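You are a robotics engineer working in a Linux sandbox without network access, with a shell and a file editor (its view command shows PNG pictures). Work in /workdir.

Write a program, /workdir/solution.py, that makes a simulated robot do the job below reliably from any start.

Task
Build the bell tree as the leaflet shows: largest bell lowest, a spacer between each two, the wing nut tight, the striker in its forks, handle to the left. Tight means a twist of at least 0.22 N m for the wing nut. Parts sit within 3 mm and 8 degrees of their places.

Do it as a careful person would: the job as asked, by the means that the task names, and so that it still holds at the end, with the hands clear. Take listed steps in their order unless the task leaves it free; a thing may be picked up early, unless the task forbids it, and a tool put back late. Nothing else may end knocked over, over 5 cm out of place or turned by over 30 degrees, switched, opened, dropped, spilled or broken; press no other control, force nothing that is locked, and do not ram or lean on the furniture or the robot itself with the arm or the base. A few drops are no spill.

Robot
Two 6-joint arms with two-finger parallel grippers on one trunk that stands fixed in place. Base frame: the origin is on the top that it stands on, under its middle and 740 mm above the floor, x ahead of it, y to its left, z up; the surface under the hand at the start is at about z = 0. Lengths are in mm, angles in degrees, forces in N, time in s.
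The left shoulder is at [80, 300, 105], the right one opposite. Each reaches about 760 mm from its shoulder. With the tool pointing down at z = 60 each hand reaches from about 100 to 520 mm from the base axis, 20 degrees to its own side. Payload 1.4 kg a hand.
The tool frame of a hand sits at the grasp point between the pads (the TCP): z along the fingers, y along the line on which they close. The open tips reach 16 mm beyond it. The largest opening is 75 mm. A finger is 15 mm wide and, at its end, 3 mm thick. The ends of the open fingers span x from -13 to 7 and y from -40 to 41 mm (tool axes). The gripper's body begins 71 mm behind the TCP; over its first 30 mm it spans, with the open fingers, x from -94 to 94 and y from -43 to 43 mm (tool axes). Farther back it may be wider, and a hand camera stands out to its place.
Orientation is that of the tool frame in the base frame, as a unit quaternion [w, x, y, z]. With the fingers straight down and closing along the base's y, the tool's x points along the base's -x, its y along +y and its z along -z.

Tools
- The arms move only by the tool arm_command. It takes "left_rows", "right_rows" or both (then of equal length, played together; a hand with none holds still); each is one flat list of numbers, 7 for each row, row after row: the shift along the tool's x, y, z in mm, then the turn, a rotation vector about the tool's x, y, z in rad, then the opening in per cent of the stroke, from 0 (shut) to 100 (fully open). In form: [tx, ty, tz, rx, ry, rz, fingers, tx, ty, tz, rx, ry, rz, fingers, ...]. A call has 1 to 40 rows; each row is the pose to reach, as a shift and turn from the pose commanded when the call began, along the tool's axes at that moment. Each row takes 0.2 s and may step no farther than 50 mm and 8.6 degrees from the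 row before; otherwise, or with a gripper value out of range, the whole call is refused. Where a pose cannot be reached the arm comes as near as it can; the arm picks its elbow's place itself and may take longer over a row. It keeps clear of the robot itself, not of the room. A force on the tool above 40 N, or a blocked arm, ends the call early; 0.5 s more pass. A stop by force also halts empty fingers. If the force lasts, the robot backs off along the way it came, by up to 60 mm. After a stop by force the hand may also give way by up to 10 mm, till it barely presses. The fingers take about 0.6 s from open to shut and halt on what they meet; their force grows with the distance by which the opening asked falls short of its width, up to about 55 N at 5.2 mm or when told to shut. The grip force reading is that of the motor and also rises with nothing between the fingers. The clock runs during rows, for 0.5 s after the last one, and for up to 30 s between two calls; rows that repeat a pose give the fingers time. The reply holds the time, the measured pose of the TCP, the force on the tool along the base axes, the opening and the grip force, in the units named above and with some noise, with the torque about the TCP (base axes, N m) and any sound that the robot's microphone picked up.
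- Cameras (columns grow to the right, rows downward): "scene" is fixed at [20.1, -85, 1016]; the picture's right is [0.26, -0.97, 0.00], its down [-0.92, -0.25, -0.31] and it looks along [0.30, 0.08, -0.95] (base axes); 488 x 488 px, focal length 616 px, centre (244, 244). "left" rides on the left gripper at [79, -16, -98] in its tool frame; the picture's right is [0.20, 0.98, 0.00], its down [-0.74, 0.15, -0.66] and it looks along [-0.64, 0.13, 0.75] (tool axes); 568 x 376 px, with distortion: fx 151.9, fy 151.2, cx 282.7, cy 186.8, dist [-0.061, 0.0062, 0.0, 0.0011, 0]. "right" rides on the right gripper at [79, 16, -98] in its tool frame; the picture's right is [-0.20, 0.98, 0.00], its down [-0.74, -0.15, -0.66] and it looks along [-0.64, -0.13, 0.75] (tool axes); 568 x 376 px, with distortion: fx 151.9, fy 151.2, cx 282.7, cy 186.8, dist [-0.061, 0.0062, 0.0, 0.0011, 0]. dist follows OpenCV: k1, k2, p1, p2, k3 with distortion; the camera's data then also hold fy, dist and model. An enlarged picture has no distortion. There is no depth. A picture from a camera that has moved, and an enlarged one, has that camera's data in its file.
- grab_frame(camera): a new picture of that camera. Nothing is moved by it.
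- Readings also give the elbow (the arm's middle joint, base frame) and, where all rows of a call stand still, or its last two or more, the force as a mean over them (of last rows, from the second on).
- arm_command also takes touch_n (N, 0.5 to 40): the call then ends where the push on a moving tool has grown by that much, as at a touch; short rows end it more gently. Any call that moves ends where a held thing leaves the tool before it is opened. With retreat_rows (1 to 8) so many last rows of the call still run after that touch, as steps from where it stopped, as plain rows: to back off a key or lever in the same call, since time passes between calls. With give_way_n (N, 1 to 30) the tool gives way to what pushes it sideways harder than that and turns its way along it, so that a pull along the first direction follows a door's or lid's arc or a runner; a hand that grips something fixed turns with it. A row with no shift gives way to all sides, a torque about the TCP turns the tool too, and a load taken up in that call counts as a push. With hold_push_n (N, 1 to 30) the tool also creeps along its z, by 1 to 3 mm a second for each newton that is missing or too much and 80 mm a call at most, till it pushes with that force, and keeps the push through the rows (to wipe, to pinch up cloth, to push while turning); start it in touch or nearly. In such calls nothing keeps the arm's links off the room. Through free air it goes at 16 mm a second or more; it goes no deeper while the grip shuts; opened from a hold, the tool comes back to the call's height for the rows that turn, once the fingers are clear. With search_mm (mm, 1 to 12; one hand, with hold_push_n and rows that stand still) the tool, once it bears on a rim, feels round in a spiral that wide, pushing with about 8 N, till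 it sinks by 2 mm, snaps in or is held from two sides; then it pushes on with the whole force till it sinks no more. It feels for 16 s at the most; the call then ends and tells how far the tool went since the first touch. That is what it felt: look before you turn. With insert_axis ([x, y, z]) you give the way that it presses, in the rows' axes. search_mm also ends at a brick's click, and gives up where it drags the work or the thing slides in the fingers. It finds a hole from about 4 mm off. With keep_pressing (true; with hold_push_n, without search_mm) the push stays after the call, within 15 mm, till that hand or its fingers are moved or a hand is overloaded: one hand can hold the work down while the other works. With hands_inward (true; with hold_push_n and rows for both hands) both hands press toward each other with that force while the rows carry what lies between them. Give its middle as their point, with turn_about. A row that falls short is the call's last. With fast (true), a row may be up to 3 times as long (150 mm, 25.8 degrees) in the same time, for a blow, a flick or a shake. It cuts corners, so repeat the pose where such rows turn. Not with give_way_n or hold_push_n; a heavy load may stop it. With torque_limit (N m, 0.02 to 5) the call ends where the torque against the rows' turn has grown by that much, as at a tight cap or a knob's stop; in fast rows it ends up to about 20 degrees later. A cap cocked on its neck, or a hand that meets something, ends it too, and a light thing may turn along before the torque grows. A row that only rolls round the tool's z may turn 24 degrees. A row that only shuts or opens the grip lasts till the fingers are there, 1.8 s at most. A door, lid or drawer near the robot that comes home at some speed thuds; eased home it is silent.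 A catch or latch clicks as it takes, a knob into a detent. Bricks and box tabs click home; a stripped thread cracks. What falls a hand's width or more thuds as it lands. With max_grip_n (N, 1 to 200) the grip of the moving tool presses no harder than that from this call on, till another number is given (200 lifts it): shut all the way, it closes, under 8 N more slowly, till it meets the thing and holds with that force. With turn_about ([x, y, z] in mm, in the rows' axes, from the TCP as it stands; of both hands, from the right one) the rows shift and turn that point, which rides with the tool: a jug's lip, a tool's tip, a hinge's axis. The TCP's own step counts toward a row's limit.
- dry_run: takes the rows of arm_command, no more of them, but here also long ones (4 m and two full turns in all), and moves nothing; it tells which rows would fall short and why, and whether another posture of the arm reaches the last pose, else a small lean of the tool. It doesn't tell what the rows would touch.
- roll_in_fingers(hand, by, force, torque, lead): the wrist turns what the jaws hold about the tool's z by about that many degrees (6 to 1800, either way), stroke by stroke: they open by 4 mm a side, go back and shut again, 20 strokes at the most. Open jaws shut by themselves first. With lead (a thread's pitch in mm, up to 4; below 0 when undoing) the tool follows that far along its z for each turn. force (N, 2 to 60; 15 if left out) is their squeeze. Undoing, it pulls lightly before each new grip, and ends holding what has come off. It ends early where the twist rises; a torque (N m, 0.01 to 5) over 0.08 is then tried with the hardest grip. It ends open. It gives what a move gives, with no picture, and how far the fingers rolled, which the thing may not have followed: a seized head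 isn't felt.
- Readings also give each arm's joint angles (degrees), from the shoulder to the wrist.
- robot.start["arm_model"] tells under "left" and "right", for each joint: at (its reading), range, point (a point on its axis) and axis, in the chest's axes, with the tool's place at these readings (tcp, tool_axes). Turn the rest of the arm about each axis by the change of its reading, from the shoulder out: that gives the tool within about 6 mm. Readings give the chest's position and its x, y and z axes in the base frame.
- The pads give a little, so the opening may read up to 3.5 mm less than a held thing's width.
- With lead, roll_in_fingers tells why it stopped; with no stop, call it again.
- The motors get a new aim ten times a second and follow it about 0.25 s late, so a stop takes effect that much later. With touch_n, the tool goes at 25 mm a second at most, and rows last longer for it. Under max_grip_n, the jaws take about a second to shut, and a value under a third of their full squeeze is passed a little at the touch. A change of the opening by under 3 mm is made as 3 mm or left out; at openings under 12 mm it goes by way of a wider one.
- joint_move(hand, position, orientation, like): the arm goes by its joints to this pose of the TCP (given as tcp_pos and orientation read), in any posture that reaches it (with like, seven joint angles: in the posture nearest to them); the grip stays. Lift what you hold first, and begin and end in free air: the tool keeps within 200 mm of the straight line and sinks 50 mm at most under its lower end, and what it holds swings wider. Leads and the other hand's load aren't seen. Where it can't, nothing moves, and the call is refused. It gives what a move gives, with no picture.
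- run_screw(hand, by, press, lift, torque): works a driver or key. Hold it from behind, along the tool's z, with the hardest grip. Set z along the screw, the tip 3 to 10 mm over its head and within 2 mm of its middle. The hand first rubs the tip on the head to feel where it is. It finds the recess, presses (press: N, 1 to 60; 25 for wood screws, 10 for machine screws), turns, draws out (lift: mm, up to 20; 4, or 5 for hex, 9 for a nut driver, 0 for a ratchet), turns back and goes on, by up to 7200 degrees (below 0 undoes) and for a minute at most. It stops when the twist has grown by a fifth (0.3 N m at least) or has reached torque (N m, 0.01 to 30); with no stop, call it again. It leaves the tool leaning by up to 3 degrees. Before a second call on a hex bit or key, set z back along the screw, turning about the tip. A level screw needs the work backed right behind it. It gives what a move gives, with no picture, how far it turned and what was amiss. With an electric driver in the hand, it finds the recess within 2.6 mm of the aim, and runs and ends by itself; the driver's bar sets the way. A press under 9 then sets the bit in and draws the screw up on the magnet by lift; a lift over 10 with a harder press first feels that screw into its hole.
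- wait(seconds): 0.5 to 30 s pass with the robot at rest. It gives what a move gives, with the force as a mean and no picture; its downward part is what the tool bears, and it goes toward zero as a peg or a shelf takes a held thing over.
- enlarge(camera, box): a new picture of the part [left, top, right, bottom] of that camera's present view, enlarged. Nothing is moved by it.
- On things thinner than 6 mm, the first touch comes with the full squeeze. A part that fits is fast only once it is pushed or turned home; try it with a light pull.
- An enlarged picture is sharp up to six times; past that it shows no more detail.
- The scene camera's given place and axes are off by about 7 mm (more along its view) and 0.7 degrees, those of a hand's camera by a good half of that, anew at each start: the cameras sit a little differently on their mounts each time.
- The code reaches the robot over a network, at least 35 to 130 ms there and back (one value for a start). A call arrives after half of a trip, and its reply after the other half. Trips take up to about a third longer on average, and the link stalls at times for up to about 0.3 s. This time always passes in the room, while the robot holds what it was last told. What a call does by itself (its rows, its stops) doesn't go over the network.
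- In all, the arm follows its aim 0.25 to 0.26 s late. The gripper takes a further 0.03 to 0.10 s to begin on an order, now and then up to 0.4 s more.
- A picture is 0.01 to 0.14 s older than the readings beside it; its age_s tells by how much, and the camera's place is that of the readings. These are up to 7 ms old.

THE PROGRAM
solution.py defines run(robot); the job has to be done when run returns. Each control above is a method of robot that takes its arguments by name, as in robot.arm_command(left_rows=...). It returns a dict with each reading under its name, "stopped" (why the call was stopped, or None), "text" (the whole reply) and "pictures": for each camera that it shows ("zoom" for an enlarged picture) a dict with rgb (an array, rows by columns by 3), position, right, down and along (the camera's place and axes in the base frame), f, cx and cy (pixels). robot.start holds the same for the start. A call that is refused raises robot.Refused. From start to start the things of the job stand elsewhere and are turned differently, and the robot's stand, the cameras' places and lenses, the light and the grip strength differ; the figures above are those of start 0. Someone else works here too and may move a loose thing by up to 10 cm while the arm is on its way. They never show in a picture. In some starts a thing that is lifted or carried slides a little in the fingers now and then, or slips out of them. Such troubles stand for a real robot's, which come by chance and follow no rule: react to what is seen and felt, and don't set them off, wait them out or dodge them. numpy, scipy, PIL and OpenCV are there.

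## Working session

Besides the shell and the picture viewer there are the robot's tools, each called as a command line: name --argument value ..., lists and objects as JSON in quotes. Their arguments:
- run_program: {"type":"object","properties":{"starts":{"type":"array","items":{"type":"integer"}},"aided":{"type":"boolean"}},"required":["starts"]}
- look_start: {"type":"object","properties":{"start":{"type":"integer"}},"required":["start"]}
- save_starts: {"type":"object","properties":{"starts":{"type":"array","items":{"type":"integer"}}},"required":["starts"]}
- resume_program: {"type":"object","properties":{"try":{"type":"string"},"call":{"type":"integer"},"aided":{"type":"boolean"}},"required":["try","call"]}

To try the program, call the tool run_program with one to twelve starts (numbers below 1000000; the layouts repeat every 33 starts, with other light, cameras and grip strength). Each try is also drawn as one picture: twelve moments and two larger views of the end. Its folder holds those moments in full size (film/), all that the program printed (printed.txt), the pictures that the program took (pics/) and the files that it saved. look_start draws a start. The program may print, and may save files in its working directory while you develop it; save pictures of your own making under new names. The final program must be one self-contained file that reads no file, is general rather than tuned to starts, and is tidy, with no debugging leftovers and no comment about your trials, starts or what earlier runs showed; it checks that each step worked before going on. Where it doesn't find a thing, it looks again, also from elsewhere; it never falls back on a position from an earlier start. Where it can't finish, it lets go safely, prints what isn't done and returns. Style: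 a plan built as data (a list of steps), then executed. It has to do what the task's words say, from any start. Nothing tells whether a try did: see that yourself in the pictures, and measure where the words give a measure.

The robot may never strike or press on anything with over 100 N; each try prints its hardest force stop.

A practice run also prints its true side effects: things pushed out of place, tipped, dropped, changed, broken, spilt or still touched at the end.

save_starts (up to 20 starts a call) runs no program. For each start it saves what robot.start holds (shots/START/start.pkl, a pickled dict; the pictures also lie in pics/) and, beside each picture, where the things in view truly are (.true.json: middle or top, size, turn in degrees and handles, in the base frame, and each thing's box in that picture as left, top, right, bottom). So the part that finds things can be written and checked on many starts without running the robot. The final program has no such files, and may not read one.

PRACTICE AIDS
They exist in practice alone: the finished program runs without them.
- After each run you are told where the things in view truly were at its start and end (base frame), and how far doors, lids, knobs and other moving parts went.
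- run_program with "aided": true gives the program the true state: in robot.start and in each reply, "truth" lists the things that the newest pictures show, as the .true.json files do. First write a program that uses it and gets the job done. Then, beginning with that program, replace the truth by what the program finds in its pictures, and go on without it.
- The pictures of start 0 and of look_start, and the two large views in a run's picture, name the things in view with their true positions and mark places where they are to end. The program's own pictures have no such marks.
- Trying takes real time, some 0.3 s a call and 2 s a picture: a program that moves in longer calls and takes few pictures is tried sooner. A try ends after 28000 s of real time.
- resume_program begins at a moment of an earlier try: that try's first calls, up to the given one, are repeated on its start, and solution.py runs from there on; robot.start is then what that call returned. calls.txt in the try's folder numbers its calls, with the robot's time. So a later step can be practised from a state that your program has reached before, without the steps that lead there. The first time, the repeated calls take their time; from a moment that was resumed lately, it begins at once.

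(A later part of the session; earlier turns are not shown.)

```bash
cd /workdir; cat src/j_ways.py src/g_things.py
```

```text
# ---------------------------------------------------------------- ways to take a part and to bring it somewhere

HOVER = 45.0
NUT_START = 174.0
STRIKER_PLACE = np.array([-7.5, FORK_Y, FORK_FLOOR + 2.5])
PAD = np.array([(x, 0, z) for z in np.arange(-8, 16.1, 0.5) for x in np.linspace(5, -6.1 - 0.89 * (16 - z), 24)])


def pinch(point, depth, heading, lean):
    """The tool's pose with a point between the middles of the pads, and their lowest corner depth mm under it."""
    R = aim(heading, lean)
    pad = PAD @ R.T
    chord = pad[np.abs(pad[:, 2] - pad[:, 2].min() - depth) < 0.5]
    return Pose(point - (chord.min(0) + chord.max(0)) / 2, R)


def heading_of(tool):
    return bearing(tool.R[:, 1]) - 90


class Grasp:
    """A way for an arm to take a part: by a point of it where it has some width, at a turn from its own direction."""

    def __init__(self, arm, point, depth, width, turned, lean):
        self.arm, self.point, self.depth, self.width, self.turned, self.lean = arm, point, depth, width, turned, lean
        self.opening = width + 19

    def pose(self, part):
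        facing = part.pose.yaw if part.upright else bearing(part.pose.R[:, 2])
        return pinch(part.pose(self.point), self.depth, facing + self.turned, self.lean)

    def held(self, part):
        return self.pose(part).inverse() @ part.pose


def all_grasps(arm, part):
    turns, leans = (0, 180), (-30, -15, 0, 15, 25, 30, 35, 40, 45, 50, 55)
    if part.kind == 'striker':
        holds, leans = [(x * X, 5.5, 15 if x < -45 else 5) for x in (-76, -58, 0, 15, 62)], (-25, -10, 5, 20, 35)
    elif not part.upright:
        holds, leans = [(16.5 * Z, 6.5, 42) if part.kind == 'nut' else (5 * Z, 5, 19)], (-40, -32, 34, 42)
    elif part.kind == 'nut':
        holds = [(5.5 * Z, 3.5, 2 * HUB_RADIUS)]
    else:
        holds, turns = [((part.neck + 4.5) * Z, 3, 2 * SPACER_RADIUS)], range(0, 360, 15)
    return [Grasp(arm, *hold, turned, lean) for hold in holds for turned in turns for lean in leans]


def on_rod(stand, part, held, heading, height):
    """The tool's pose, at a heading, with the part that it holds round the rod and its seat at a height."""
    tool = Pose(ROD + Z * (height - part.seat)) @ held.inverse()
    return stand @ tool.turned(rot_z(heading - stand.yaw - heading_of(tool)), ROD)


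def in_forks(stand, held, roll, above=0.0):
    return stand @ Pose(STRIKER_PLACE + above * Z, rot_x(roll)) @ held.inverse()


def ease(space, poses, least=5.0):
    """How well an arm can take some poses, by the room and by the joints' freedom; None where it cannot."""
    room, spare = 14.0, 18.0
    for pose in poses:
        room = min(room, space.room_at(pose, 2.5 if space.arm.part else 5))
        if room < least:
            return None
        spare = min(spare, joint_room(space.arm.solve(pose)))
    return room + 0.5 * spare


def best_of(choices):
    """The best of some (merit, choice), leaving out those without a merit; (None, None) if none is left."""
    return max((pair for pair in choices if pair[0] is not None), key=lambda pair: pair[0], default=(None, None))


def longest_run(values, good):
    runs = [list(run) for passes, run in itertools.groupby(values, good) if passes]
    return max(runs, key=len, default=[])


class Planner:
    """Chooses grasps and places by the room that the arms have. Nothing moves here."""

    def __init__(self, bench):
        self.bench = bench
        self.failures = []

    def space(self, arm, opening, **options):
        """An arm's room. A hand that already holds a part may use up the allowance for its sitting askew."""
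        space = self.bench.space(arm, opening, other=parked(self.bench.other(arm)), **options)
        space.hand[:, 3] -= 3 * bool(arm.part)
        return space

    def headings(self, arm, step):
        outward = bearing(self.bench.stand.pose(ROD) - arm_base(arm.hand))
        return outward + step * np.arange(-(100 // step), 100 // step + 1)

    def grasps(self, part):
        """The grasps for which there is room, with their merits, the best first."""
        found, others = [], np.array(self.bench.solids(but=part))
        for arm in self.bench.workers():
            spaces = {}
            for grasp in all_grasps(arm, part):
                if grasp.opening not in spaces:
                    spaces[grasp.opening] = self.space(arm, grasp.opening, but=part)
                pose = grasp.pose(part)
                merit = ease(spaces[grasp.opening], [pose, pose.shifted(HOVER * Z), pose.shifted(HOVER / 2 * Z)])
                if merit is not None:
                    sight = np.linspace(pose(arm.mount.p) + HOVER * Z, part.pose(grasp.point), 9)
                    merit += min(gaps_to(others, sight).min(), 8)
                    merit -= max(size(pose.p - arm_base(arm.hand)) - 450, 0) / 50
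                    merit -= sum(8 * np.exp(-(pose_gap(pose, failed) / 30) ** 2) for failed in self.failures)
                    found.append((merit, grasp))
        return sorted(found, key=lambda pair: -pair[0])

    def rod_way(self, arm, part, held, opening):
        """The merit and (heading, drop) of the best way to let a held part down the rod."""
        stand = self.bench.stand
        tight, roomy = self.space(arm, opening - 19, but=part), self.space(arm, opening, but=part, rod=False)

        def poses(heading, drop):
            heights = stand.level() + drop, ROD_TOP + part.seat + 22, (stand.level() + ROD_TOP) / 2
            return [on_rod(stand.pose, part, held, heading, height) for height in heights]

        headings = self.headings(arm, 10)
        for drop in (3, 6, 10, 15, 20, 26):
            merit, heading = best_of((ease(roomy, poses(heading, drop)), heading) for heading in headings
                                     if tight.room_at(poses(heading, drop)[0], 1) > 4.5)
            if merit is not None:
                return merit - 0.3 * drop, (heading, drop)
        return None, None

    def nut_way(self, arm, part, held, opening):
        """The merit and (first heading, last heading) of the best way to start a held nut on the thread."""
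        space, stand = self.space(arm, opening, but=part, rod=False), self.bench.stand.pose
        arc = longest_run(self.headings(arm, 10), lambda heading: ease(
            space, [on_rod(stand, part, held, heading, height) for height in (NUT_START - 8, ROD_TOP + 22)]))
        return (min(len(arc), 11) * 2.0, (arc[-1], max(arc[0], arc[-1] - 120))) if len(arc) > 5 else (None, None)

    def fork_way(self, arm, part, held, opening):
        """The merit and the roll of the best way to lay the held striker in its forks."""
        space, stand = self.space(arm, opening - 9, but=part), self.bench.stand.pose
        ways = [(ease(space, [in_forks(stand, held, roll, above) for above in (0, 20, HOVER)]), roll)
                for roll in range(-50, 51, 10)]
        return best_of((merit and merit - abs(roll) / 10, roll) for merit, roll in ways)

    def way(self, arm, part, held, opening):
        return {'nut': self.nut_way, 'striker': self.fork_way}.get(part.kind, self.rod_way)(arm, part, held, opening)

    def direct(self, part, known):
        """The merit and the best grasp with which a part can go straight to its place; known keeps the ways."""
        choices = []
        for merit, grasp in self.grasps(part) if part.upright else []:
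            key = grasp.arm, grasp.lean, grasp.point[0], grasp.turned * (part.kind == 'striker')
            if key not in known:
                known[key] = self.way(grasp.arm, part, grasp.held(part), grasp.opening)[0]
            choices.append((known[key] and merit + known[key], grasp))
        return best_of(choices)

    def free_spots(self, part):
        """Free spots of the table, those first that are handy to the arm that is nearest to the stand."""
        bench = self.bench
        spots = block(np.arange(120, 620, 30), np.arange(-480, 481, 30), [10])
        room = gaps_to(np.array(bench.solids(but=part) + ROBOT_SOLIDS), spots).min(1) - max(part.width, 40) / 2
        foot = min((arm_base(arm.hand) for arm in bench.workers()), key=lambda foot: size(foot - bench.stand.pose(ROD)))
        merit = (np.minimum(room, 50) - np.abs(np.linalg.norm((spots - foot)[:, :2], axis=1) - 330) / 3
                 - np.linalg.norm(spots - part.pose.p, axis=1) / 10)
        usable = (room > 18) & (inside_by(bench.fence(), spots[:, :2]) > 15)
        return spots[usable][np.argsort(-merit[usable])]

    def table_ways(self, arm, part, held, opening):
        """The tool's poses at which a held part can be set down upright, with the part as it will then rest."""
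        space = self.space(arm, opening, but=part, load=carried(held, part.balls()))
        leans = sorted(range(-42, 56, 2), key=lambda lean: Pose(R=aim(0, lean) @ held.R).tilt)
        leans = [lean for lean in leans if Pose(R=aim(0, lean) @ held.R).tilt < (1.5 if part.upright else 17)] or leans[:1]
        for spot in self.free_spots(part)[:60:2]:
            for aside in (0, 45, -45, 90, -90):
                for lean in leans[::3]:
                    R = aim(bearing(spot - arm_base(arm.hand)) + aside, lean) @ held.R
                    tool = part.resting(spot, R).pose @ held.inverse()
                    tool = tool.shifted(max(1.5 - tool(PAD)[:, 2].min(), 0) * Z)
                    if Pose(R=R).tilt < 20 and ease(space, [tool, tool.shifted(HOVER * Z)], 8):
                        yield tool, part.resting(spot, swing(R[:, 2], Z) @ R)
                        break

    def table_way(self, arm, part, held, opening, known):
        """Where to set a held part down so that it can then go straight to its place: (tool's pose, part) or None."""
        for tool, lying in itertools.islice(self.table_ways(arm, part, held, opening), 25):
            with self.bench.supposing(part, lying.pose):
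                if self.direct(part, known)[1]:
                    return tool, lying
        return None

    def detour(self, part, known):
        """A grasp and a way to set a part down where it can be taken better; (None, None) if there is none."""
        tried = set()
        for _, grasp in self.grasps(part):
            key = grasp.arm, grasp.lean, grasp.point[0], grasp.turned * (part.kind == 'striker' or not part.upright)
            if key not in tried and len(tried) < 12:
                tried.add(key)
                way = self.table_way(grasp.arm, part, grasp.held(part), grasp.opening, known)
                if way:
                    return grasp, way
        return None, None

    def drag_way(self, bell):
        """An arm, its pose with the shut fingertips in a far bell's bore, and the shift that brings the bell nearer."""
        ways = []
        for arm in self.bench.workers():
            space = self.space(arm, 0, but=bell)
            outward = bearing(bell.pose.p - arm_base(arm.hand))
            others = np.array(self.bench.solids(but=bell))
            for lean, roll in itertools.product((45, 50, 55, 60, 65, 70), (-90, -60, -45, 45, 60, 90)):
                R = aim(outward, lean) @ rot_z(roll)
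                tip = np.vstack([finger_section(0, side, 16) for side in (1, -1)]) @ R.T
                tool = Pose(bell.pose(bell.top * Z) - tip[tip[:, 2] < tip[:, 2].min() + 1.5].mean(0), R)
                for aside, length in itertools.product((0, 25, -25, 50, -50), (80, 55)):
                    shift = rot_z(outward + aside) @ X * -length
                    path = bell.pose(10 * Z) + np.linspace(0, 1, 5)[:, None] * shift
                    if gaps_to(others, path).min() > bell.width / 2 + 4:
                        merit = ease(space, [tool, tool.shifted(25 * Z), tool.shifted(shift)])
                        ways.append((merit and merit - lean / 5 + length * cos(aside) / 10, (arm, tool, shift)))
        return best_of(ways)[1]

    def turning_way(self, part):
        """The arm, its lean and its range of headings that give the longest strokes at the nut."""
        ways, nut = [], self.bench.stand.pose(ROD + Z * (THREAD_FOOT + 8))
        for arm, lean in itertools.product(self.bench.workers(), (25, 30, 35, 40, 45, 50)):
            space = self.space(arm, 62, but=part, rod=False)
            arc = longest_run(self.headings(arm, 4), lambda heading: ease(
                space, [pinch(nut + Z * rise, 5, heading, lean) for rise in (0, 8)], 8))
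            if arc:
                ways.append((min(arc[-1] - arc[0], 116) - abs(lean - 30) / 4, (arm, lean, arc[0], arc[-1])))
        return best_of(ways)[1]
# ---------------------------------------------------------------- the things of the job

class Part:
    """A loose part. Its frame has z along its bore; seat and top are where it bears and is borne on in the stack."""

    def __init__(self, kind, pose, width=0):
        self.kind, self.pose, self.width = kind, pose, width
        if kind == 'bell':
            self.shape, self.top = bell_shape(width), bell_height(width)
            self.seat, self.neck = self.top - BELL_BORE_LENGTH, self.top - BOSS_HEIGHT
        elif kind == 'spacer':
            self.shape, self.seat, self.neck, self.top = spacer_shape(), 0.0, 0.0, SPACER_HEIGHT
        elif kind == 'nut':
            self.shape, self.seat, self.neck, self.top = nut_shape(), 0.0, 1.0, HUB_HEIGHT
        else:
            self.shape, self.seat, self.neck, self.top = striker_shape(), 0.0, 0.0, 0.0
        self.points = np.vstack([piece.points for piece in self.shape])

    def __str__(self):
        return f'{self.width} mm bell' if self.kind == 'bell' else self.kind

    @property
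    def middle(self):
        return (self.points.min(0) + self.points.max(0)) / 2

    @property
    def upright(self):
        return self.pose.tilt < 45

    def world(self):
        return self.pose(self.points)

    def at(self, pose):
        moved = copy.copy(self)
        moved.pose = pose
        return moved

    def resting(self, spot, R):
        """The part with these axes and its middle over a spot of the table."""
        return self.at(Pose([*(spot[:2] - (R @ self.middle)[:2]), -(self.points @ R[2]).min()], R))

    def restings(self, spot, along=None):
        """The ways in which the part may lie at a spot; a striker lies along a direction, if that is known."""
        if self.kind == 'striker':
            axes = [rot_z(yaw) for yaw in (range(0, 360, 30) if along is None else (along, along + 180))]
        elif self.kind == 'nut':
            axes = [rot_z(yaw) for yaw in range(0, 180, 30)] + [rot_z(yaw) @ rot_x(90) for yaw in range(0, 360, 30)]
        else:
            axes = [np.eye(3)] + [rot_z(yaw) @ rot_x(90) for yaw in range(0, 180, 30) if self.kind == 'spacer']
        return [self.resting(spot, R) for R in axes]

    def solids(self):
        if self.kind == 'bell' and self.pose.tilt < 10:
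            foot, r = self.pose.p[2], self.width / 2
            rings = ((r, 0.45 * self.neck), (0.85 * r, 0.75 * self.neck), (0.6 * r, self.neck - 1), (BOSS_RADIUS, self.top))
            return [solid(self.pose, (0, 0), height=(foot, foot + top), radius=radius) for radius, top in rings]
        world = self.world()
        middle, sides, yaw = cv2.minAreaRect(np.float32(world[:, :2]))
        return [solid(Pose([*middle, 0], rot_z(yaw)), (0, 0), np.array(sides) / 2, (world[:, 2].min(), world[:, 2].max()))]

    def balls(self):
        """Balls in its own frame that cover it."""
        if self.kind == 'bell':
            ring = lathe([(self.width / 2 - 9, 8)], 12)
            return np.vstack([np.c_[ring, np.full(len(ring), 10.0)], [(0, 0, self.top - 10, 14)]])
        if self.kind == 'striker':
            return np.array([(x, 0, 0, 9 if x < -40 or x > 75 else 5) for x in np.linspace(-81, 81, 15)])
        return np.array([(0, 0, self.top / 2, 10.5)] + [(x, 0, 15, 7) for x in (-15, 15) if self.kind == 'nut'])


class Stand:
    def __init__(self, pose):
        self.pose, self.stack = pose, []

    def level(self, count=None):
        """The height on which the next part will bear, or the one after so many."""
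        return SLEEVE_TOP + sum(part.top - part.seat for part in self.stack[:count])

    def place_for(self, part, count=None):
        """A part's pose in the stand's frame as the next in the stack, or after so many."""
        return Pose(ROD + Z * (self.level(count) - part.seat))

    def shape(self):
        pieces = stand_shape(self.level())
        for count, part in enumerate(self.stack):
            place = self.place_for(part, count)
            pieces += [Piece(place(piece.points), 'any', 3 + count, 0.6)
                       for piece in part.shape if piece.layer == 0]
        return pieces

    def solids(self, rod=True):
        """The stand's bodies; without the rod, only the parts that stand out from it are among them."""
        solids = [solid(self.pose, (0, 0), PLATE[:2], (0, PLATE[2])),
                  *(solid(self.pose, (x, FORK_Y), (4, 9), (0, FORK_TOP)) for x in (-FORK_X, FORK_X))]
        for count, part in enumerate(self.stack):
            part.pose = self.pose @ self.place_for(part, count)
            solids += part.solids()[:None if rod else 2] if part.kind == 'bell' else []
        return solids + rod * [solid(self.pose, ROD[:2], height=(0, self.level()), radius=BOSS_RADIUS),
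                               solid(self.pose, ROD[:2], height=(0, ROD_TOP), radius=4)]


LEAFLET_SLOPE = 0.57
LEAFLET_CORNERS = np.vstack([block((-210, 210), (0, 193), [0]), block((-210, 210), [151], [265])])


def leaflet_solids(pose):
    """The leaflet's easel as steps; its frame lies under the middle of its front edge, with y to the back."""
    fronts = np.arange(0, 265, 53) * LEAFLET_SLOPE
    return [solid(pose, (0, (front + 200) / 2), (220, (200 - front) / 2), (0, front / LEAFLET_SLOPE + 56))
            for front in fronts]
```

```bash
cd /workdir; cat src/c_shapes.py src/f_plan.py
```

```text
# ---------------------------------------------------------------- the parts' shapes

class Piece:
    """A convex piece of a part, with the kind of edge that its outline makes in a picture.

    A piece hides the outlines of the other pieces of its layer and of the layers below.
    A flat piece shows only from the side that it faces.
    """

    def __init__(self, points, edge, layer=0, weight=1.0, facing=None):
        self.points = np.asarray(points, float)
        self.edge, self.layer, self.weight, self.facing = edge, layer, weight, facing


def lathe(profile, count=48, centre=(0, 0, 0)):
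    """Points on the rings (radius, height) of a round body."""
    a = np.arange(count) * 360.0 / count
    return np.vstack([np.c_[r * cos(a), r * sin(a), np.full(count, z)] for r, z in profile]) + centre


def block(xs, ys, zs):
    return np.array(list(itertools.product(xs, ys, zs)), float)


def chamfered(radius, low, high, by):
    return [(radius - by, low), (radius, low + by), (radius, high - by), (radius - by, high)]


def mouth(radius, height, edge, facing=Z):
    return Piece(lathe([(radius, height)]), edge, layer=1, facing=facing)


BELL_WIDTHS = (96, 88, 80, 72, 64, 56)
BOSS_HEIGHT, BOSS_RADIUS, BELL_BORE_LENGTH, BORE_RADIUS = 9.0, 10.0, 11.0, 4.5
SPACER_HEIGHT, SPACER_RADIUS = 10.0, 9.5
HUB_HEIGHT, HUB_RADIUS = 10.9, 8.5
PLATE = np.array([85.0, 68.5, 14.0])
ROD = np.array([0.0, 13.5, 0.0])
ROD_TOP, THREAD_FOOT, SLEEVE_TOP = 178.0, 166.0, 50.0
FORK_X, FORK_Y, FORK_FLOOR, FORK_TOP = 35.0, -52.5, 24.0, 36.0


def bell_height(width):
    return 11.0 + width / 4


def bell_shape(width):
    """A bell, with the origin at the middle of its rim."""
    top, t = bell_height(width), np.linspace(0, 85, 18)
    dome = np.c_[width / 2 * cos(t) ** 0.57, (top - BOSS_HEIGHT) * sin(t) ** 1.25]
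    return [Piece(lathe(dome, 72), 'gold'),
            Piece(lathe(chamfered(BOSS_RADIUS, top - BOSS_HEIGHT - 1, top, 0.8)), 'gold'),
            mouth(BORE_RADIUS, top, 'dark')]


def spacer_shape():
    return [Piece(lathe(chamfered(SPACER_RADIUS, 0, SPACER_HEIGHT, 0.7)), 'red')]


def nut_shape():
    """The wing nut, with the origin under the middle of its hub and the wings along x."""
    wing = np.array([(7, 0.9), (14.2, 4.2), (21, 13.3), (21, 20), (20, 21), (14.2, 21), (7, 10.8)])
    wings = [np.array([(side * x, y, z) for x, z in wing for y in (-1.85, 1.85)]) for side in (1, -1)]
    hub = lathe(chamfered(HUB_RADIUS, 0, HUB_HEIGHT, 0.6))
    return [Piece(points, 'any') for points in (hub, *wings)] + [mouth(4.4, HUB_HEIGHT, 'any'), mouth(4.2, 0, 'any', -Z)]


def striker_shape():
    """The striker, with the origin at the middle of its axis, x towards its head and a flat side down."""
    def bar(profile, count):
        return lathe(profile, count)[:, [2, 0, 1]]
    return [Piece(bar(chamfered(8.4, -87.5, -40, 1.5), 6), 'any'),
            Piece(bar(chamfered(8.25, 75.8, 87.5, 1.3), 6), 'gold'),
            Piece(bar([(2.55, -41), (2.55, 76)], 16), 'gold')]


def plate_points():
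    ball = unit(block(*[(-1, 0, 1)] * 3)) * 1.5
    x, y, z = PLATE - 1.5
    return (block((-x, x), (-y, y), (1.5, z))[:, None] + ball).reshape(-1, 3)


def fork_pieces():
    pieces = []
    for x in (-FORK_X, FORK_X):
        xs = (x - 4, x + 4)
        pieces.append(block(xs, (FORK_Y - 9, FORK_Y + 9), (PLATE[2], FORK_FLOOR)))
        for s in (-1, 1):
            pieces.append(np.vstack([block(xs, (FORK_Y + 4 * s, FORK_Y + 9 * s), (FORK_FLOOR - 1, FORK_TOP - 4)),
                                     block(xs, (FORK_Y + 7 * s, FORK_Y + 9 * s), (FORK_TOP,))]))
    return [Piece(points, 'bright', layer=1, weight=0.5) for points in pieces]


def rod_piece(low):
    return Piece(lathe([(4, low), (4, ROD_TOP - 1.3), (2.7, ROD_TOP)], 48, ROD), 'any', layer=20)


def stand_shape(covered=SLEEVE_TOP):
    return [Piece(plate_points(), 'dark'), *fork_pieces(),
            Piece(lathe([(18, 18)], 72, ROD), 'bright', layer=1),
            Piece(lathe([(9, 18), (9, SLEEVE_TOP)], 48, ROD), 'any', layer=2, weight=0.5),
            rod_piece(covered)]


# ---------------------------------------------------------------- the gripper's shape

def finger_section(opening, side, z, thickness=None):
    """The corners of a cut through a finger, in the tool's frame."""
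    back, face = 16.0 - z, opening / 2 + 0.2
    return block((5.0, -6.1 - 0.89 * back), (side * face, side * (face + (thickness or 2.75 + 0.18 * back))), (z,))


def finger_tips(opening):
    pieces = []
    for side in (1, -1):
        cuts = [finger_section(opening, side, z) for z in (16, -3, -1, -30)]
        pieces += [Piece(np.vstack(cuts[:2]), 'dark'), Piece(np.vstack(cuts[2:]), None)]
    return pieces


def gripper_bodies(opening):
    """Convex bodies that together cover the gripper as its own camera sees it."""
    bodies = [block((-92, 8), (-64, 64), (-69, -105)), lathe([(34, -100), (34, -200)], 16, (-44, 0, 0))]
    for side in (1, -1):
        knee = finger_section(opening, side, -7)
        bodies.append(np.vstack([finger_section(opening, side, 16), knee]))
        bodies.append(np.vstack([knee, finger_section(opening, side, -55, 28), finger_section(opening, side, -72, 27)]))
    return bodies


# ---------------------------------------------------------------- keeping clear

def solid(pose, middle, half=(0, 0), height=(0, 0), radius=0.0):
    """An upright prism over a rectangle whose corners are rounded by a radius."""
    return np.r_[pose(np.r_[middle, 0])[:2], np.mean(height), cos(pose.yaw), sin(pose.yaw), half,
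                 np.ptp(height) / 2, radius]


def gaps_to(solids, points):
    """The distance of each point to each solid."""
    d = points[..., None, :] - solids[:, :3]
    c, s = solids[:, 3], solids[:, 4]
    u = np.maximum(np.abs(d[..., 0] * c + d[..., 1] * s) - solids[:, 5], 0)
    v = np.maximum(np.abs(d[..., 1] * c - d[..., 0] * s) - solids[:, 6], 0)
    side, top = np.hypot(u, v) - solids[:, 8], np.abs(d[..., 2]) - solids[:, 7]
    return np.hypot(np.maximum(side, 0), np.maximum(top, 0)) + np.minimum(np.maximum(side, top), 0)


def robot_solids():
    origin = Pose()
    solids = [solid(origin, (0, 0), height=(0, 1100), radius=32), solid(origin, (0, 0), height=(0, 60), radius=58)]
    for hand in SIDE:
        foot = arm_base(hand)[:2]
        solids += [solid(origin, foot, (40, 104), (0, 42)), solid(origin, foot, height=(0, 145), radius=52)]
    return solids


ROBOT_SOLIDS = robot_solids()
LOOSE_HEIGHT = 36.0
FENCE_MARGIN = 120.0
FINGER_BALLS = np.array([(2.5, 2, 13.5, 2.5), (-4, 2, 13.5, 2.5), (1, 3, 4, 4), (-12, 3, 4, 4), (-1, 4, -8, 6),
                         (-21, 4, -8, 6), (-5, 9, -27, 10), (-33, 9, -27, 10), (-9, 14, -54, 15), (-42, 14, -54, 15),
                         (-74, 14, -62, 15)])
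BODY_BALLS = np.array([(x, y, -88, 19) for x in (-12, -44, -76) for y in (-46, -15, 15, 46)] +
                      [(-44, 0, -122, 36), (-44, 0, -162, 38)])


def hand_balls(arm, opening):
    """Balls (x, y, z, radius) in the tool's frame that cover the gripper and its camera."""
    fingers = FINGER_BALLS + [0, opening / 2, 0, 0]
    eye = np.array([79.0, -16.0 * SIDE[arm.hand], -98.0])
    stalk = [(*(eye + ([-10, 0, -125] - eye) * share), 8) for share in (0.3, 0.5, 0.7)]
    return np.vstack([fingers, fingers * [1, -1, 1, 1], BODY_BALLS, [(*eye, 19)], stalk])


def link_balls(arm, q):
    shoulder, elbow, wrist, middle = arm_chain(arm.hand, q + arm.errors[:6])[0]
    upper = [(*(shoulder + (elbow - shoulder) * share), 42) for share in (0.4, 0.6, 0.8, 1)]
    fore = [(*(elbow + (wrist - elbow) * share), 50) for share in (0.2, 0.4, 0.6, 0.8)]
    return np.array([*upper, *fore, (*wrist, 40), (*middle, 40)])


def carried(pose, balls):
    return np.c_[pose(balls[:, :3]), balls[:, 3]]


def ball_gap(a, b):
    return (np.linalg.norm(a[:, None, :3] - b[:, :3], axis=2) - a[:, 3:] - b[:, 3]).min()


class Space:
    """The room that an arm has, with its fingers at some opening and with what it holds.

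    The hand keeps near the fence round the things of the job, since walls may stand beyond the table.
    """

    def __init__(self, arm, other, solids, fence, opening, load):
        self.arm, self.solids, self.fence = arm, np.array(solids + ROBOT_SOLIDS), fence
        self.hand = np.vstack([hand_balls(arm, opening), np.reshape(load, (-1, 4))])
        self.load_count = len(load)
        self.other = np.vstack([link_balls(other, other.q), carried(other.pose, hand_balls(other, other.opening))])
        self.other[:, 3] += 12

    def room(self, q, floor=LOOSE_HEIGHT):
        """The least gap between the arm at these readings and anything else.

        The gap to the floor is left out for the fingers and their load where that floor is the table itself.
        """
        if joint_room(q) < 0.5:
            return -99.0
        links, hand = link_balls(self.arm, q), carried(self.arm.place(q), self.hand)
        balls = np.vstack([hand, links[1:]])
        low = balls if floor else hand[2 * len(FINGER_BALLS):len(hand) - self.load_count]
        outer = np.vstack([hand, links[-2:]])
        return min((gaps_to(self.solids, balls[:, :3]) - balls[:, 3:]).min(), ball_gap(balls, self.other),
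                   ball_gap(hand, links[:3]), (low[:, 2] - low[:, 3]).min() - floor,
                   (inside_by(self.fence, outer[:, :2]) + FENCE_MARGIN - outer[:, 3]).min())

    def room_at(self, pose, spare=4.0):
        """The gap at a working pose; it counts only if the joints have some degrees to spare there."""
        q = self.arm.solve(pose)
        return self.room(q, 0) if joint_room(q) > spare else -99.0

    def passable(self, a, b, need):
        count = int(np.ceil(joint_distance(a, b) / 20)) + 1
        shares = sorted(np.arange(1, count) / count, key=lambda share: abs(share - 0.5))
        return all(self.room(q) > need(q) for q in (a + (b - a) * share for share in shares))

    def route(self, goal, margin=22.0):
        """Joint readings that lead to a goal in the clear, by way of poses drawn at random where need be."""
        ends = [(self.arm.place(q).p, self.room(q)) for q in (self.arm.q, goal)]

        def need(q):
            p = self.arm.place(q).p
            return min(margin, *(room - 3 + 0.25 * size(p - end) for end, room in ends))

        nodes, blocked, clear = [self.arm.q, goal], set(), set()
        random = np.random.RandomState(0)
        for _ in range(5):
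            cost = np.array([[joint_distance(a, b) + 80 for a in nodes] for b in nodes])
            while True:
                for i, j in blocked:
                    cost[i, j] = cost[j, i] = 0
                before = dijkstra(cost, indices=0, return_predecessors=True)[1]
                if before[1] < 0:
                    break
                path = [1]
                while path[0]:
                    path.insert(0, before[path[0]])
                for hop in sorted(set(zip(path, path[1:])) - clear):
                    if not self.passable(nodes[hop[0]], nodes[hop[1]], need):
                        blocked.add(hop)
                        break
                    clear.add(hop)
                else:
                    return [nodes[i] for i in path[1:]]
            drawn = (self.detour(nodes[0], goal, random) for _ in range(400))
            nodes += itertools.islice((q for q in drawn if joint_room(q) > 3 and self.room(q) > need(q)), 20)
        return None

    def detour(self, a, b, random):
        pose = self.arm.place(a + (b - a) * np.clip(random.uniform(-0.3, 1.3), 0, 1))
        outward = unit((pose.p - arm_base(self.arm.hand)) * [1, 1, 0])
        shift = Z * random.uniform(10, 220) + outward * random.uniform(-130, 70) + random.normal(0, 20, 3)
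        level = pose.towards(Pose(pose.p, aim(bearing(outward), 35)), random.uniform(0, 1))
        return self.arm.solve(level.shifted(shift))


def joint_distance(a, b):
    return size((a - b) * [8, 7, 7, 4, 3, 2])
```

```bash
cd /workdir; cat src/i_bench.py src/z_run.py
```

```text
# ---------------------------------------------------------------- the bench: what is where, and the way there

KIT = [('bell', width) for width in BELL_WIDTHS] + [('spacer', 0)] * 5 + [('nut', 0), ('striker', 0)]
ROD_TIP = ROD + Z * ROD_TOP
STAND_MARKS = np.vstack([block((-85, 85), (-68, 68), [7]), block([0], [ROD[1]], (60, 120, ROD_TOP))])


def level(pose):
    return Pose([*pose.p[:2], 0], rot_z(pose.yaw))


def adjust(sightings):
    """Fit the arms' errors to their sightings (arm, readings, pose from the tool) of the stand.

    Gives the errors by arm, the stand's pose and the worst misfit.
    """
    arms, mark = list(dict.fromkeys(arm for arm, _, _ in sightings)), ROD + Z * 120
    homes = {arm: Pose([380, 290 * SIDE[arm.hand], 80], DOWN) for arm in arms}

    def unpack(x):
        return dict(zip(arms, np.split(x[3:], len(arms)))), Pose([*x[:2], 0], rot_z(x[2]))

    def misses(x):
        (errors, stand), out = unpack(x), []
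        for arm, q, seen in sightings:
            found = true_pose(arm.hand, q, errors[arm]) @ seen
            out += [(found(mark) - stand(mark)) / 1.2, turn_of(found.R @ stand.R.T) / 0.3]
        for arm, home in homes.items():
            at_home = true_pose(arm.hand, joints_for(arm.hand, home), errors[arm])
            out += [errors[arm] / ERROR_SIZES, (at_home.p - home.p) / 4]
        return np.concatenate(out)

    arm, q, seen = sightings[-1]
    last = arm.place(q) @ seen
    result = least_squares(misses, np.concatenate([last.p[:2], [last.yaw], *(arm.errors for arm in arms)]))
    return *unpack(result.x), np.abs(result.fun[:6 * len(sightings)]).max()


class Bench:
    def __init__(self, robot):
        self.robot = robot
        self.arms = [Arm(robot, hand) for hand in SIDE]
        self.posts = [p for arm in self.arms for p in (arm.pose.p, arm_base(arm.hand))]
        self.leaflet, self.stand, self.parts, self.fitted = None, None, [], []
        self.random = np.random.RandomState(0)

    def other(self, arm):
        return next(other for other in self.arms if other is not arm)

    def solids(self, but=None, rod=True):
        solids = self.stand.solids(rod) if self.stand else [solid(Pose(), (400, 0), (900, 900), (0, ROD_TOP))]
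        solids += leaflet_solids(self.leaflet) if self.leaflet else []
        return solids + [body for part in self.parts + self.fitted
                         if part is not but and part not in self.stand.stack for body in part.solids()]

    def fence(self):
        return cv2.convexHull(np.float32(self.posts)[:, :2].copy())[:, 0]

    def space(self, arm, opening=None, but=None, load=(), other=None, rod=True):
        opening = max(arm.opening, arm.asked_opening) if opening is None else opening
        return Space(arm, other or self.other(arm), self.solids(but, rod), self.fence(), opening, load)

    @contextlib.contextmanager
    def supposing(self, part, pose):
        before, part.pose = part.pose, pose
        yield
        part.pose = before

    def travel(self, arm, pose, within=None):
        goal = arm.solve(pose)
        load = carried(arm.held, arm.part.balls()) if arm.part else ()
        route = self.space(arm, load=load).route(goal) if joint_room(goal) > 0 else None
        if route is None:
            raise Trouble(f'the {arm.hand} arm finds no clear way')
        if not arm.follow([q for q in route[:-1] for _ in range(2)] + route[-1:], hold=2):
            raise Trouble(f'the {arm.hand} arm was stopped on its way')
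        if within:
            arm.settle(pose, within)

    def park(self, arm):
        if pose_gap(arm.pose, parking(arm)) > 40:
            self.travel(arm, parking(arm))

    def look(self, arm, points, margin=1.15):
        return hide_robot(arm.look(points, margin), self.arms)

    def overview(self, arm):
        return hide_robot(arm.picture(), self.arms)

    def clarity(self, arm, sees, pose, points):
        """How well the camera would show some points from a pose of the hand, from 0 to 1."""
        eye = pose(arm.mount.p)
        distance = np.linalg.norm(points - eye, axis=1)
        clear = sees(pose.inverse()(points)) & (eye[2] - points[:, 2] > 0.45 * distance * (points[:, 2] < 40))
        if self.leaflet:
            line = points[:, None] + (eye - points[:, None]) * np.array([0.1, 0.25, 0.45, 0.7])[:, None]
            clear &= gaps_to(np.array(leaflet_solids(self.leaflet)), line).min((1, 2)) > 0
        return clear * np.clip(1.6 - distance / 400, 0, 1)

    def vantage(self, arm, points, weights=None, used=()):
        """A pose from which the camera shows the points well and that is unlike those used, and its merit."""
        weights = np.ones(len(points)) if weights is None else weights
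        weights = weights / weights.sum()
        space, sees, best = self.space(arm, other=parked(self.other(arm))), arm.sight(arm.opening), (None, 0.0)
        for target in points[self.random.choice(len(points), 400, p=weights)]:
            heading = bearing(target - arm_base(arm.hand)) + self.random.normal(0, 45)
            back, aside, height, lean = self.random.uniform([-40, -60, 110, 0], [260, 60, 300, 45])
            pose = Pose([*target[:2], height] - rot_z(heading) @ [back, aside, 0], aim(heading, lean))
            q = arm.solve(pose)
            if joint_room(q) > 4 and space.room(q) > (25 if arm.calibrated else 50):
                novelty = min([size(q - before) for before in used] + [45]) / 45
                merit = self.clarity(arm, sees, pose, points) @ weights * (0.5 + 0.5 * novelty)
                best = max(best, (pose, merit), key=lambda choice: choice[1])
        return best

    def view_from(self, arm, points, used):
        pose, merit = self.vantage(arm, points, used=used)
        if merit < 0.15:
            raise Trouble(f'the {arm.hand} camera gets no view of the stand')
        self.park(self.other(arm))
        self.travel(arm, pose)
        used.append(arm.q)

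    def raise_hands(self):
        for arm in self.arms:
            if arm.pose.p[2] < 220:
                path = arm.line(arm.pose, arm.pose.shifted(30 * Z)) or [arm.q]
                arm.follow(path + [path[-1] - [0, 28, 0, 0, 0, 0]])
            if not arm.follow([arm.solve(parking(arm))], hold=2):
                raise Trouble(f'the {arm.hand} arm does not come up')
            arm.grip(STROKE)

    def find_leaflet(self, views):
        """Set the leaflet's pose from pictures of the hands and a new one of the scene."""
        shape = self.robot.start['pictures']['scene']['rgb'].shape
        scene = self.robot.enlarge(camera='scene', box=[0, 0, *shape[1::-1]])['pictures']['zoom']
        self.leaflet = guess_leaflet([hide_robot(View(scene), self.arms), *views]) or self.leaflet
        self.posts += list(self.leaflet(block((-210, 210), [-20], [0]))) if self.leaflet else []

    def fit_stand(self, arm, guesses, doubt):
        """The stand as an arm's camera shows it near one of some poses, or None."""
        shape = (self.stand or Stand(Pose())).shape()
        view = self.look(arm, np.vstack([pose(STAND_MARKS) for pose in guesses]), 1.1 + doubt / 100)
        if arm.part:
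            view.hide((arm.pose @ arm.held)(arm.part.points), 4)
        fits, slack = [], [doubt] * 3 + [min(doubt / 6, 5)] * 3
        for guess in guesses:
            pose = slide_outline(view, shape[:1], guess, doubt * view.f / max(view.depth(guess.p), 100))
            pose = fit_outline([view], [piece for piece in shape if piece.layer < 3], pose, slack, anchor=(0, 0, 20),
                               reaches=(12, 8, 6, 4, 3)).pose
            fits.append(fit_outline([view], shape, pose, slack, anchor=(0, 0, 20), reaches=(6, 4, 3, 2, 2)))
        best = max(fits, key=lambda fit: fit.count)
        return best if best.support > 0.66 and best.count > 60 and best.pose.tilt < 12 else None

    def sight_stand(self, arm):
        """The stand's pose as an arm sees it, where it was or anywhere in view; None if it is not seen."""
        fit = None
        for doubt in (10, 30) if arm.calibrated else (20, 60):
            fit = fit or self.stand and self.fit_stand(arm, [self.stand.pose], doubt)
        guess = None if fit else guess_stand(self.overview(arm))
        if guess:
            fit = self.fit_stand(arm, [guess @ Pose(R=rot_z(yaw)) for yaw in (-4, 4, 176, 184)], 20)
        if not fit:
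            return None
        self.stand = self.stand or Stand(Pose())
        self.stand.pose = level(fit.pose)
        self.posts += list(self.stand.pose(STAND_MARKS[:4]))
        return fit.pose

    def find_stand(self):
        self.find_leaflet([self.overview(arm) for arm in self.arms])
        for inward, arm in itertools.product((30, 0, 55, -12), self.arms):
            pose = parking(arm).turned(rot_z(-inward * SIDE[arm.hand]), arm_base(arm.hand))
            if self.space(arm).room_at(pose) > 30:
                self.travel(arm, pose)
                if self.leaflet is None:
                    self.find_leaflet([self.overview(arm)])
                found = self.sight_stand(arm)
                if found:
                    return
                self.park(arm)
        raise Trouble('the stand is not found')

    def learn(self, sightings):
        """Take on the arms' errors and the stand's pose from some sightings, if these agree."""
        errors, pose, misfit = adjust(sightings)
        if misfit < 5:
            self.stand.pose = pose
            for arm in errors:
                arm.errors = errors[arm]
        return misfit < 5

    def calibrate(self, arm):
        """Learn where an arm's camera and fingers truly are, from its fingertips and five views of the stand."""
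        sightings, used, tips = [], [], False
        while len(sightings) < 5 and len(used) < 11:
            self.view_from(arm, self.stand.pose(STAND_MARKS), used)
            tips = tips or arm.find_fingertips()
            seen = tips and self.sight_stand(arm)
            if seen:
                sightings.append((arm, arm.q, arm.pose.inverse() @ seen))
                sightings = sightings if self.learn(sightings) else sightings[-1:]
        arm.calibrated = len(sightings) >= 4
        return sightings * arm.calibrated

    def calibrate_arms(self):
        sightings, places = [], []
        for arm in sorted(self.arms, key=lambda arm: -size(arm_base(arm.hand) - self.stand.pose.p)):
            with contextlib.suppress(Trouble):
                sightings += self.calibrate(arm)
                places += [self.stand.pose] * arm.calibrated
        if not places:
            raise Trouble('neither camera shows the stand well enough')
        if len(places) == 2 and pose_gap(*places) < 22:
            self.learn(sightings)

    def workers(self):
        return [arm for arm in self.arms if arm.calibrated]

    def inspect(self, arm, guesses, doubt):
        """Which of some guessed parts an arm's camera shows, up to doubt mm from its place, or None."""
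        first = guesses[0]
        around = block(*[(-doubt, doubt)] * 2, [0])
        view = self.look(arm, (np.vstack([part.pose(part.points[::9]) for part in guesses])[:, None] + around).reshape(-1, 3))
        distance = size(first.pose(first.middle) - view.pose.p)
        for part in self.parts + self.fitted:
            if size(part.pose.p - first.pose.p) > 25 and size(part.pose(part.middle) - view.pose.p) < distance:
                view.hide(part.pose(part.points))
        return recognise(view, guesses, doubt)

    def sight_held(self, arm):
        """Set a held part's pose in the hand by a picture; tells whether the picture shows it."""
        view = self.look(arm, arm.load().world(), 1.3)
        view.pose = arm.mount
        fit = refit(view, arm.part.at(arm.held), (2.5, 0.5, 2.5, 1.5, 5, 1.5), arm.grasp.point)
        if fit.support > 0.6:
            arm.held = fit.pose
        return fit.support > 0.6

    def sight_near(self, arm, points):
        """The stand's pose as an arm sees it from near by, with a close look at some points of it; or None."""
        pose = self.stand.pose
        views = [self.look(arm, pose(STAND_MARKS), 1.2), self.look(arm, pose(points), 1.4)]
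        for view in views if arm.part else []:
            hide_part(view, arm.load(), 3)
        fit = fit_near(views, self.stand)
        if fit.support < 0.62 or fit.count < 50:
            return None
        self.stand.pose = level(fit.pose)
        return fit.pose

    def sight_fitted(self, arm, part, places, slack):
        """Where in the stand's frame an arm sees a part that should be near one of some places there; or None."""
        points = np.vstack([place(part.points) for place in places])
        stand = self.sight_near(arm, points) or self.sight_stand(arm)
        if stand is None:
            return None
        view = self.look(arm, stand(points), 1.3)
        view.pose = stand.inverse() @ view.pose
        plain = copy.copy(part)
        plain.shape = [Piece(piece.points, 'any' if part.kind == 'bell' else piece.edge) for piece in part.shape if piece.layer == 0]
        fit, place = max(((refit(view, plain.at(place), slack, part.middle), place) for place in places),
                         key=lambda pair: pair[0].support)
        near = size(fit.pose(part.middle) - place(part.middle)) < 1.5 * max(slack[:3]) + 0.5
        return fit.pose if fit.support > 0.55 and fit.count > 20 and near else None

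    def missing(self):
        kit = list(KIT)
        for part in self.parts + self.fitted:
            if (part.kind, part.width) in kit:
                kit.remove((part.kind, part.width))
        return kit

    def scan(self, arm):
        """Add to the known parts the missing ones that an arm's camera shows."""
        view = self.overview(arm)
        for piece in self.stand.shape():
            view.hide(self.stand.pose(piece.points), 3)
        if self.leaflet:
            view.hide(self.leaflet(LEAFLET_CORNERS), 1)
        for kind in ('bell', 'striker', 'spacer', 'nut'):
            for part in self.parts + self.fitted:
                view.hide(part.pose(part.points), 3)
            for guesses in guess_parts(view, kind)[:8 if kind != 'nut' else 4] if kind in dict(self.missing()) else []:
                part = self.inspect(arm, guesses, 12) if kind in dict(self.missing()) else None
                if part and all(size(part.pose(part.middle) - known.pose(known.middle)) > 17 for known in self.parts):
                    self.parts = [known for known in self.parts if kind == 'spacer' or str(known) != str(part)] + [part]
                    self.posts += [part.pose(end) for end in (part.points.min(0), part.points.max(0))]
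        return view

    def survey(self, near=None, enough=None):
        """Look about from one place after another till no part is missing, beginning near a point."""
        enough = enough or (lambda: not self.missing())
        cells = block(np.arange(80, 800, 40), np.arange(-620, 540, 40), [0])
        cells = cells[np.min([np.linalg.norm(cells - arm_base(hand), axis=1) for hand in SIDE], 0) < 760]
        if self.leaflet:
            local = self.leaflet.inverse()(cells)
            cells = cells[local[:, 1] < np.where(np.abs(local[:, 0]) < 220, 0, 130)]
        distance = np.linalg.norm(cells - (self.stand.pose.p if near is None else near), axis=1)
        weights = np.exp(-(distance / (380 if near is None else 120)) ** 2) + 0.01
        views, used = [], {arm: [] for arm in self.arms}
        while not enough() and len(views) < 14:
            arm, (pose, merit) = max(((arm, self.vantage(arm, cells, weights, used[arm])) for arm in self.workers()),
                                     key=lambda choice: choice[1][1])
            if pose is None:
                break
            self.park(self.other(arm))
            self.travel(arm, pose)
            used[arm].append(arm.q)
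            views.append(self.scan(arm))
            weights = weights * (1 - 0.92 * self.clarity(arm, arm.sight(arm.opening), arm.pose, cells))
        return views

    def find_parts(self):
        self.find_leaflet(self.survey())


def parking(arm):
    return Pose(arm_base(arm.hand) + [210, 0, 165], aim(0, 30))


def parked(arm):
    """The arm as it will stand when it is out of the way."""
    ghost = copy.copy(arm)
    ghost.q = arm.solve(parking(arm))
    return ghost


def fit_near(views, stand):
    pose, shape = stand.pose, stand.shape()
    slack, anchor = (6, 6, 6, 0.7, 0.7, 2), ROD + 90 * Z
    start = slide_outline(views[0], shape, pose, 12 * views[0].f / size(pose(anchor) - views[0].pose.p))
    rough = fit_outline(views[:1], shape, Pose(start(anchor) - pose.R @ anchor, pose.R), slack, pose, anchor, (9, 6, 4, 3))
    return fit_outline(views, shape, rough.pose, slack, pose, anchor, (8, 5, 3, 2, 2))


def hide_part(view, part, margin=2):
    for piece in part.shape:
        view.hide(part.pose(piece.points), margin)


def coarse_copy(view, part):
    span = size(np.ptp(view.project(part.world()), axis=0))
    return view.shrunk(max(span / (110 if part.kind in ('nut', 'spacer') else 250), 1))


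def refit(view, part, slack, anchor):
    """Fit a part that is known to be near its pose."""
    rough = fit_outline([coarse_copy(view, part)], part.shape, part.pose, slack, anchor=anchor, reaches=(12, 8, 5, 3, 2.5))
    return fit_outline([view], part.shape, rough.pose, slack, part.pose, anchor, reaches=(5, 3, 2, 2))


def fit_resting(view, coarse, part, doubt):
    """Fit a part that rests on the table up to doubt mm from its place, first in a coarser copy of the view."""
    middle, eye = part.pose(part.middle), view.pose.p
    outer = [piece for piece in part.shape if piece.layer == 0]
    start, reaches = part.pose, (4, 3, 2)
    if doubt:
        slid = slide_outline(coarse, outer, part.pose, doubt * coarse.f / view.depth(middle))(part.middle)
        start = part.pose.shifted(eye + (slid - eye) * (middle - eye)[2] / min((slid - eye)[2], -1.0) - middle)
        reaches = (14, 9, 6, 4, 2.5)
    rough = fit_outline([coarse], part.shape, start, resting_slack(part), anchor=part.middle, reaches=reaches)
    return fit_outline([view], part.shape, rough.pose, resting_slack(part), start, part.middle, reaches=(5, 3, 2, 2))


def resting_slack(part):
    tilt = 0.7 if part.upright else 3.0
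    return 8, 8, 4, tilt, tilt, 0.01 if part.upright and part.kind in ('bell', 'spacer') else 15.0


def recognise(view, guesses, doubt):
    """The guessed part whose outline a picture shows best, at its fitted pose; None if it shows none."""
    first = guesses[0]
    coarse = coarse_copy(view, first)
    if first.kind == 'nut':
        guesses, doubt = guess_nut(view, first.pose(first.middle), doubt + 6), 0
    best, best_merit = None, 0.0
    for part in guesses:
        fit = fit_resting(view, coarse, part, doubt)
        whole = view.within(view.project(fit.pose(part.points))).mean()
        pieces = np.mean([fit.shares.get(piece, 0) for piece in part.shape if piece.layer == 0][:1 if part.kind == 'bell' else 3])
        lifted = abs(fit.pose(part.middle)[2] - part.pose(part.middle)[2])
        merit = (fit.support + pieces) / 2 * min(fit.count / 25, 1) * whole - lifted / 80
        if merit > best_merit:
            best, best_merit = part.at(fit.pose), merit
        if merit > 0.9:
            break
    if best_merit < 0.66:
        return None
    return best.at(best.pose @ Pose(R=rot_z(180))) if best.kind == 'nut' and best.pose.R[:, 0] @ first.pose.R[:, 0] < 0 else best
# ---------------------------------------------------------------- the plan

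Step = collections.namedtuple('Step', 'words action arguments', defaults=[()])
ATTEMPTS = 6


def make_plan(job):
    bench = job.bench
    plan = [Step('raise the hands', bench.raise_hands),
            Step('find the stand', bench.find_stand),
            Step('learn where the hands truly are', bench.calibrate_arms),
            Step('find the parts', bench.find_parts)]
    for width in BELL_WIDTHS:
        plan.append(Step(f'put the {width} mm bell on the rod', job.stack, ('bell', width)))
        if width != BELL_WIDTHS[-1]:
            plan.append(Step(f'put a spacer on the {width} mm bell', job.stack, ('spacer', 0)))
    return plan + [Step('start the wing nut on the thread', job.start_nut),
                   Step('turn the wing nut tight', job.tighten_nut),
                   Step('lay the striker in its forks', job.lay_striker),
                   Step('take the hands away', job.clear_hands)]


def carry_out(job, step, troubles):
    """Try a step till it has worked; gives None, or what stood in its way the last time."""
    for _ in range(ATTEMPTS):
        try:
            step.action(*step.arguments)
            return None
        except troubles as trouble:
            reason = str(trouble)
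        with contextlib.suppress(*troubles):
            job.recover()
    return reason


def run(robot):
    job, troubles = Job(robot), (Trouble, robot.Refused)
    plan = make_plan(job)
    for number, step in enumerate(plan):
        reason = carry_out(job, step, troubles)
        if reason:
            print(f'Stopped: {reason}. Not done: ' + '; '.join(left.words for left in plan[number:]) + '.')
            return
    print('The bell tree is built.')
```

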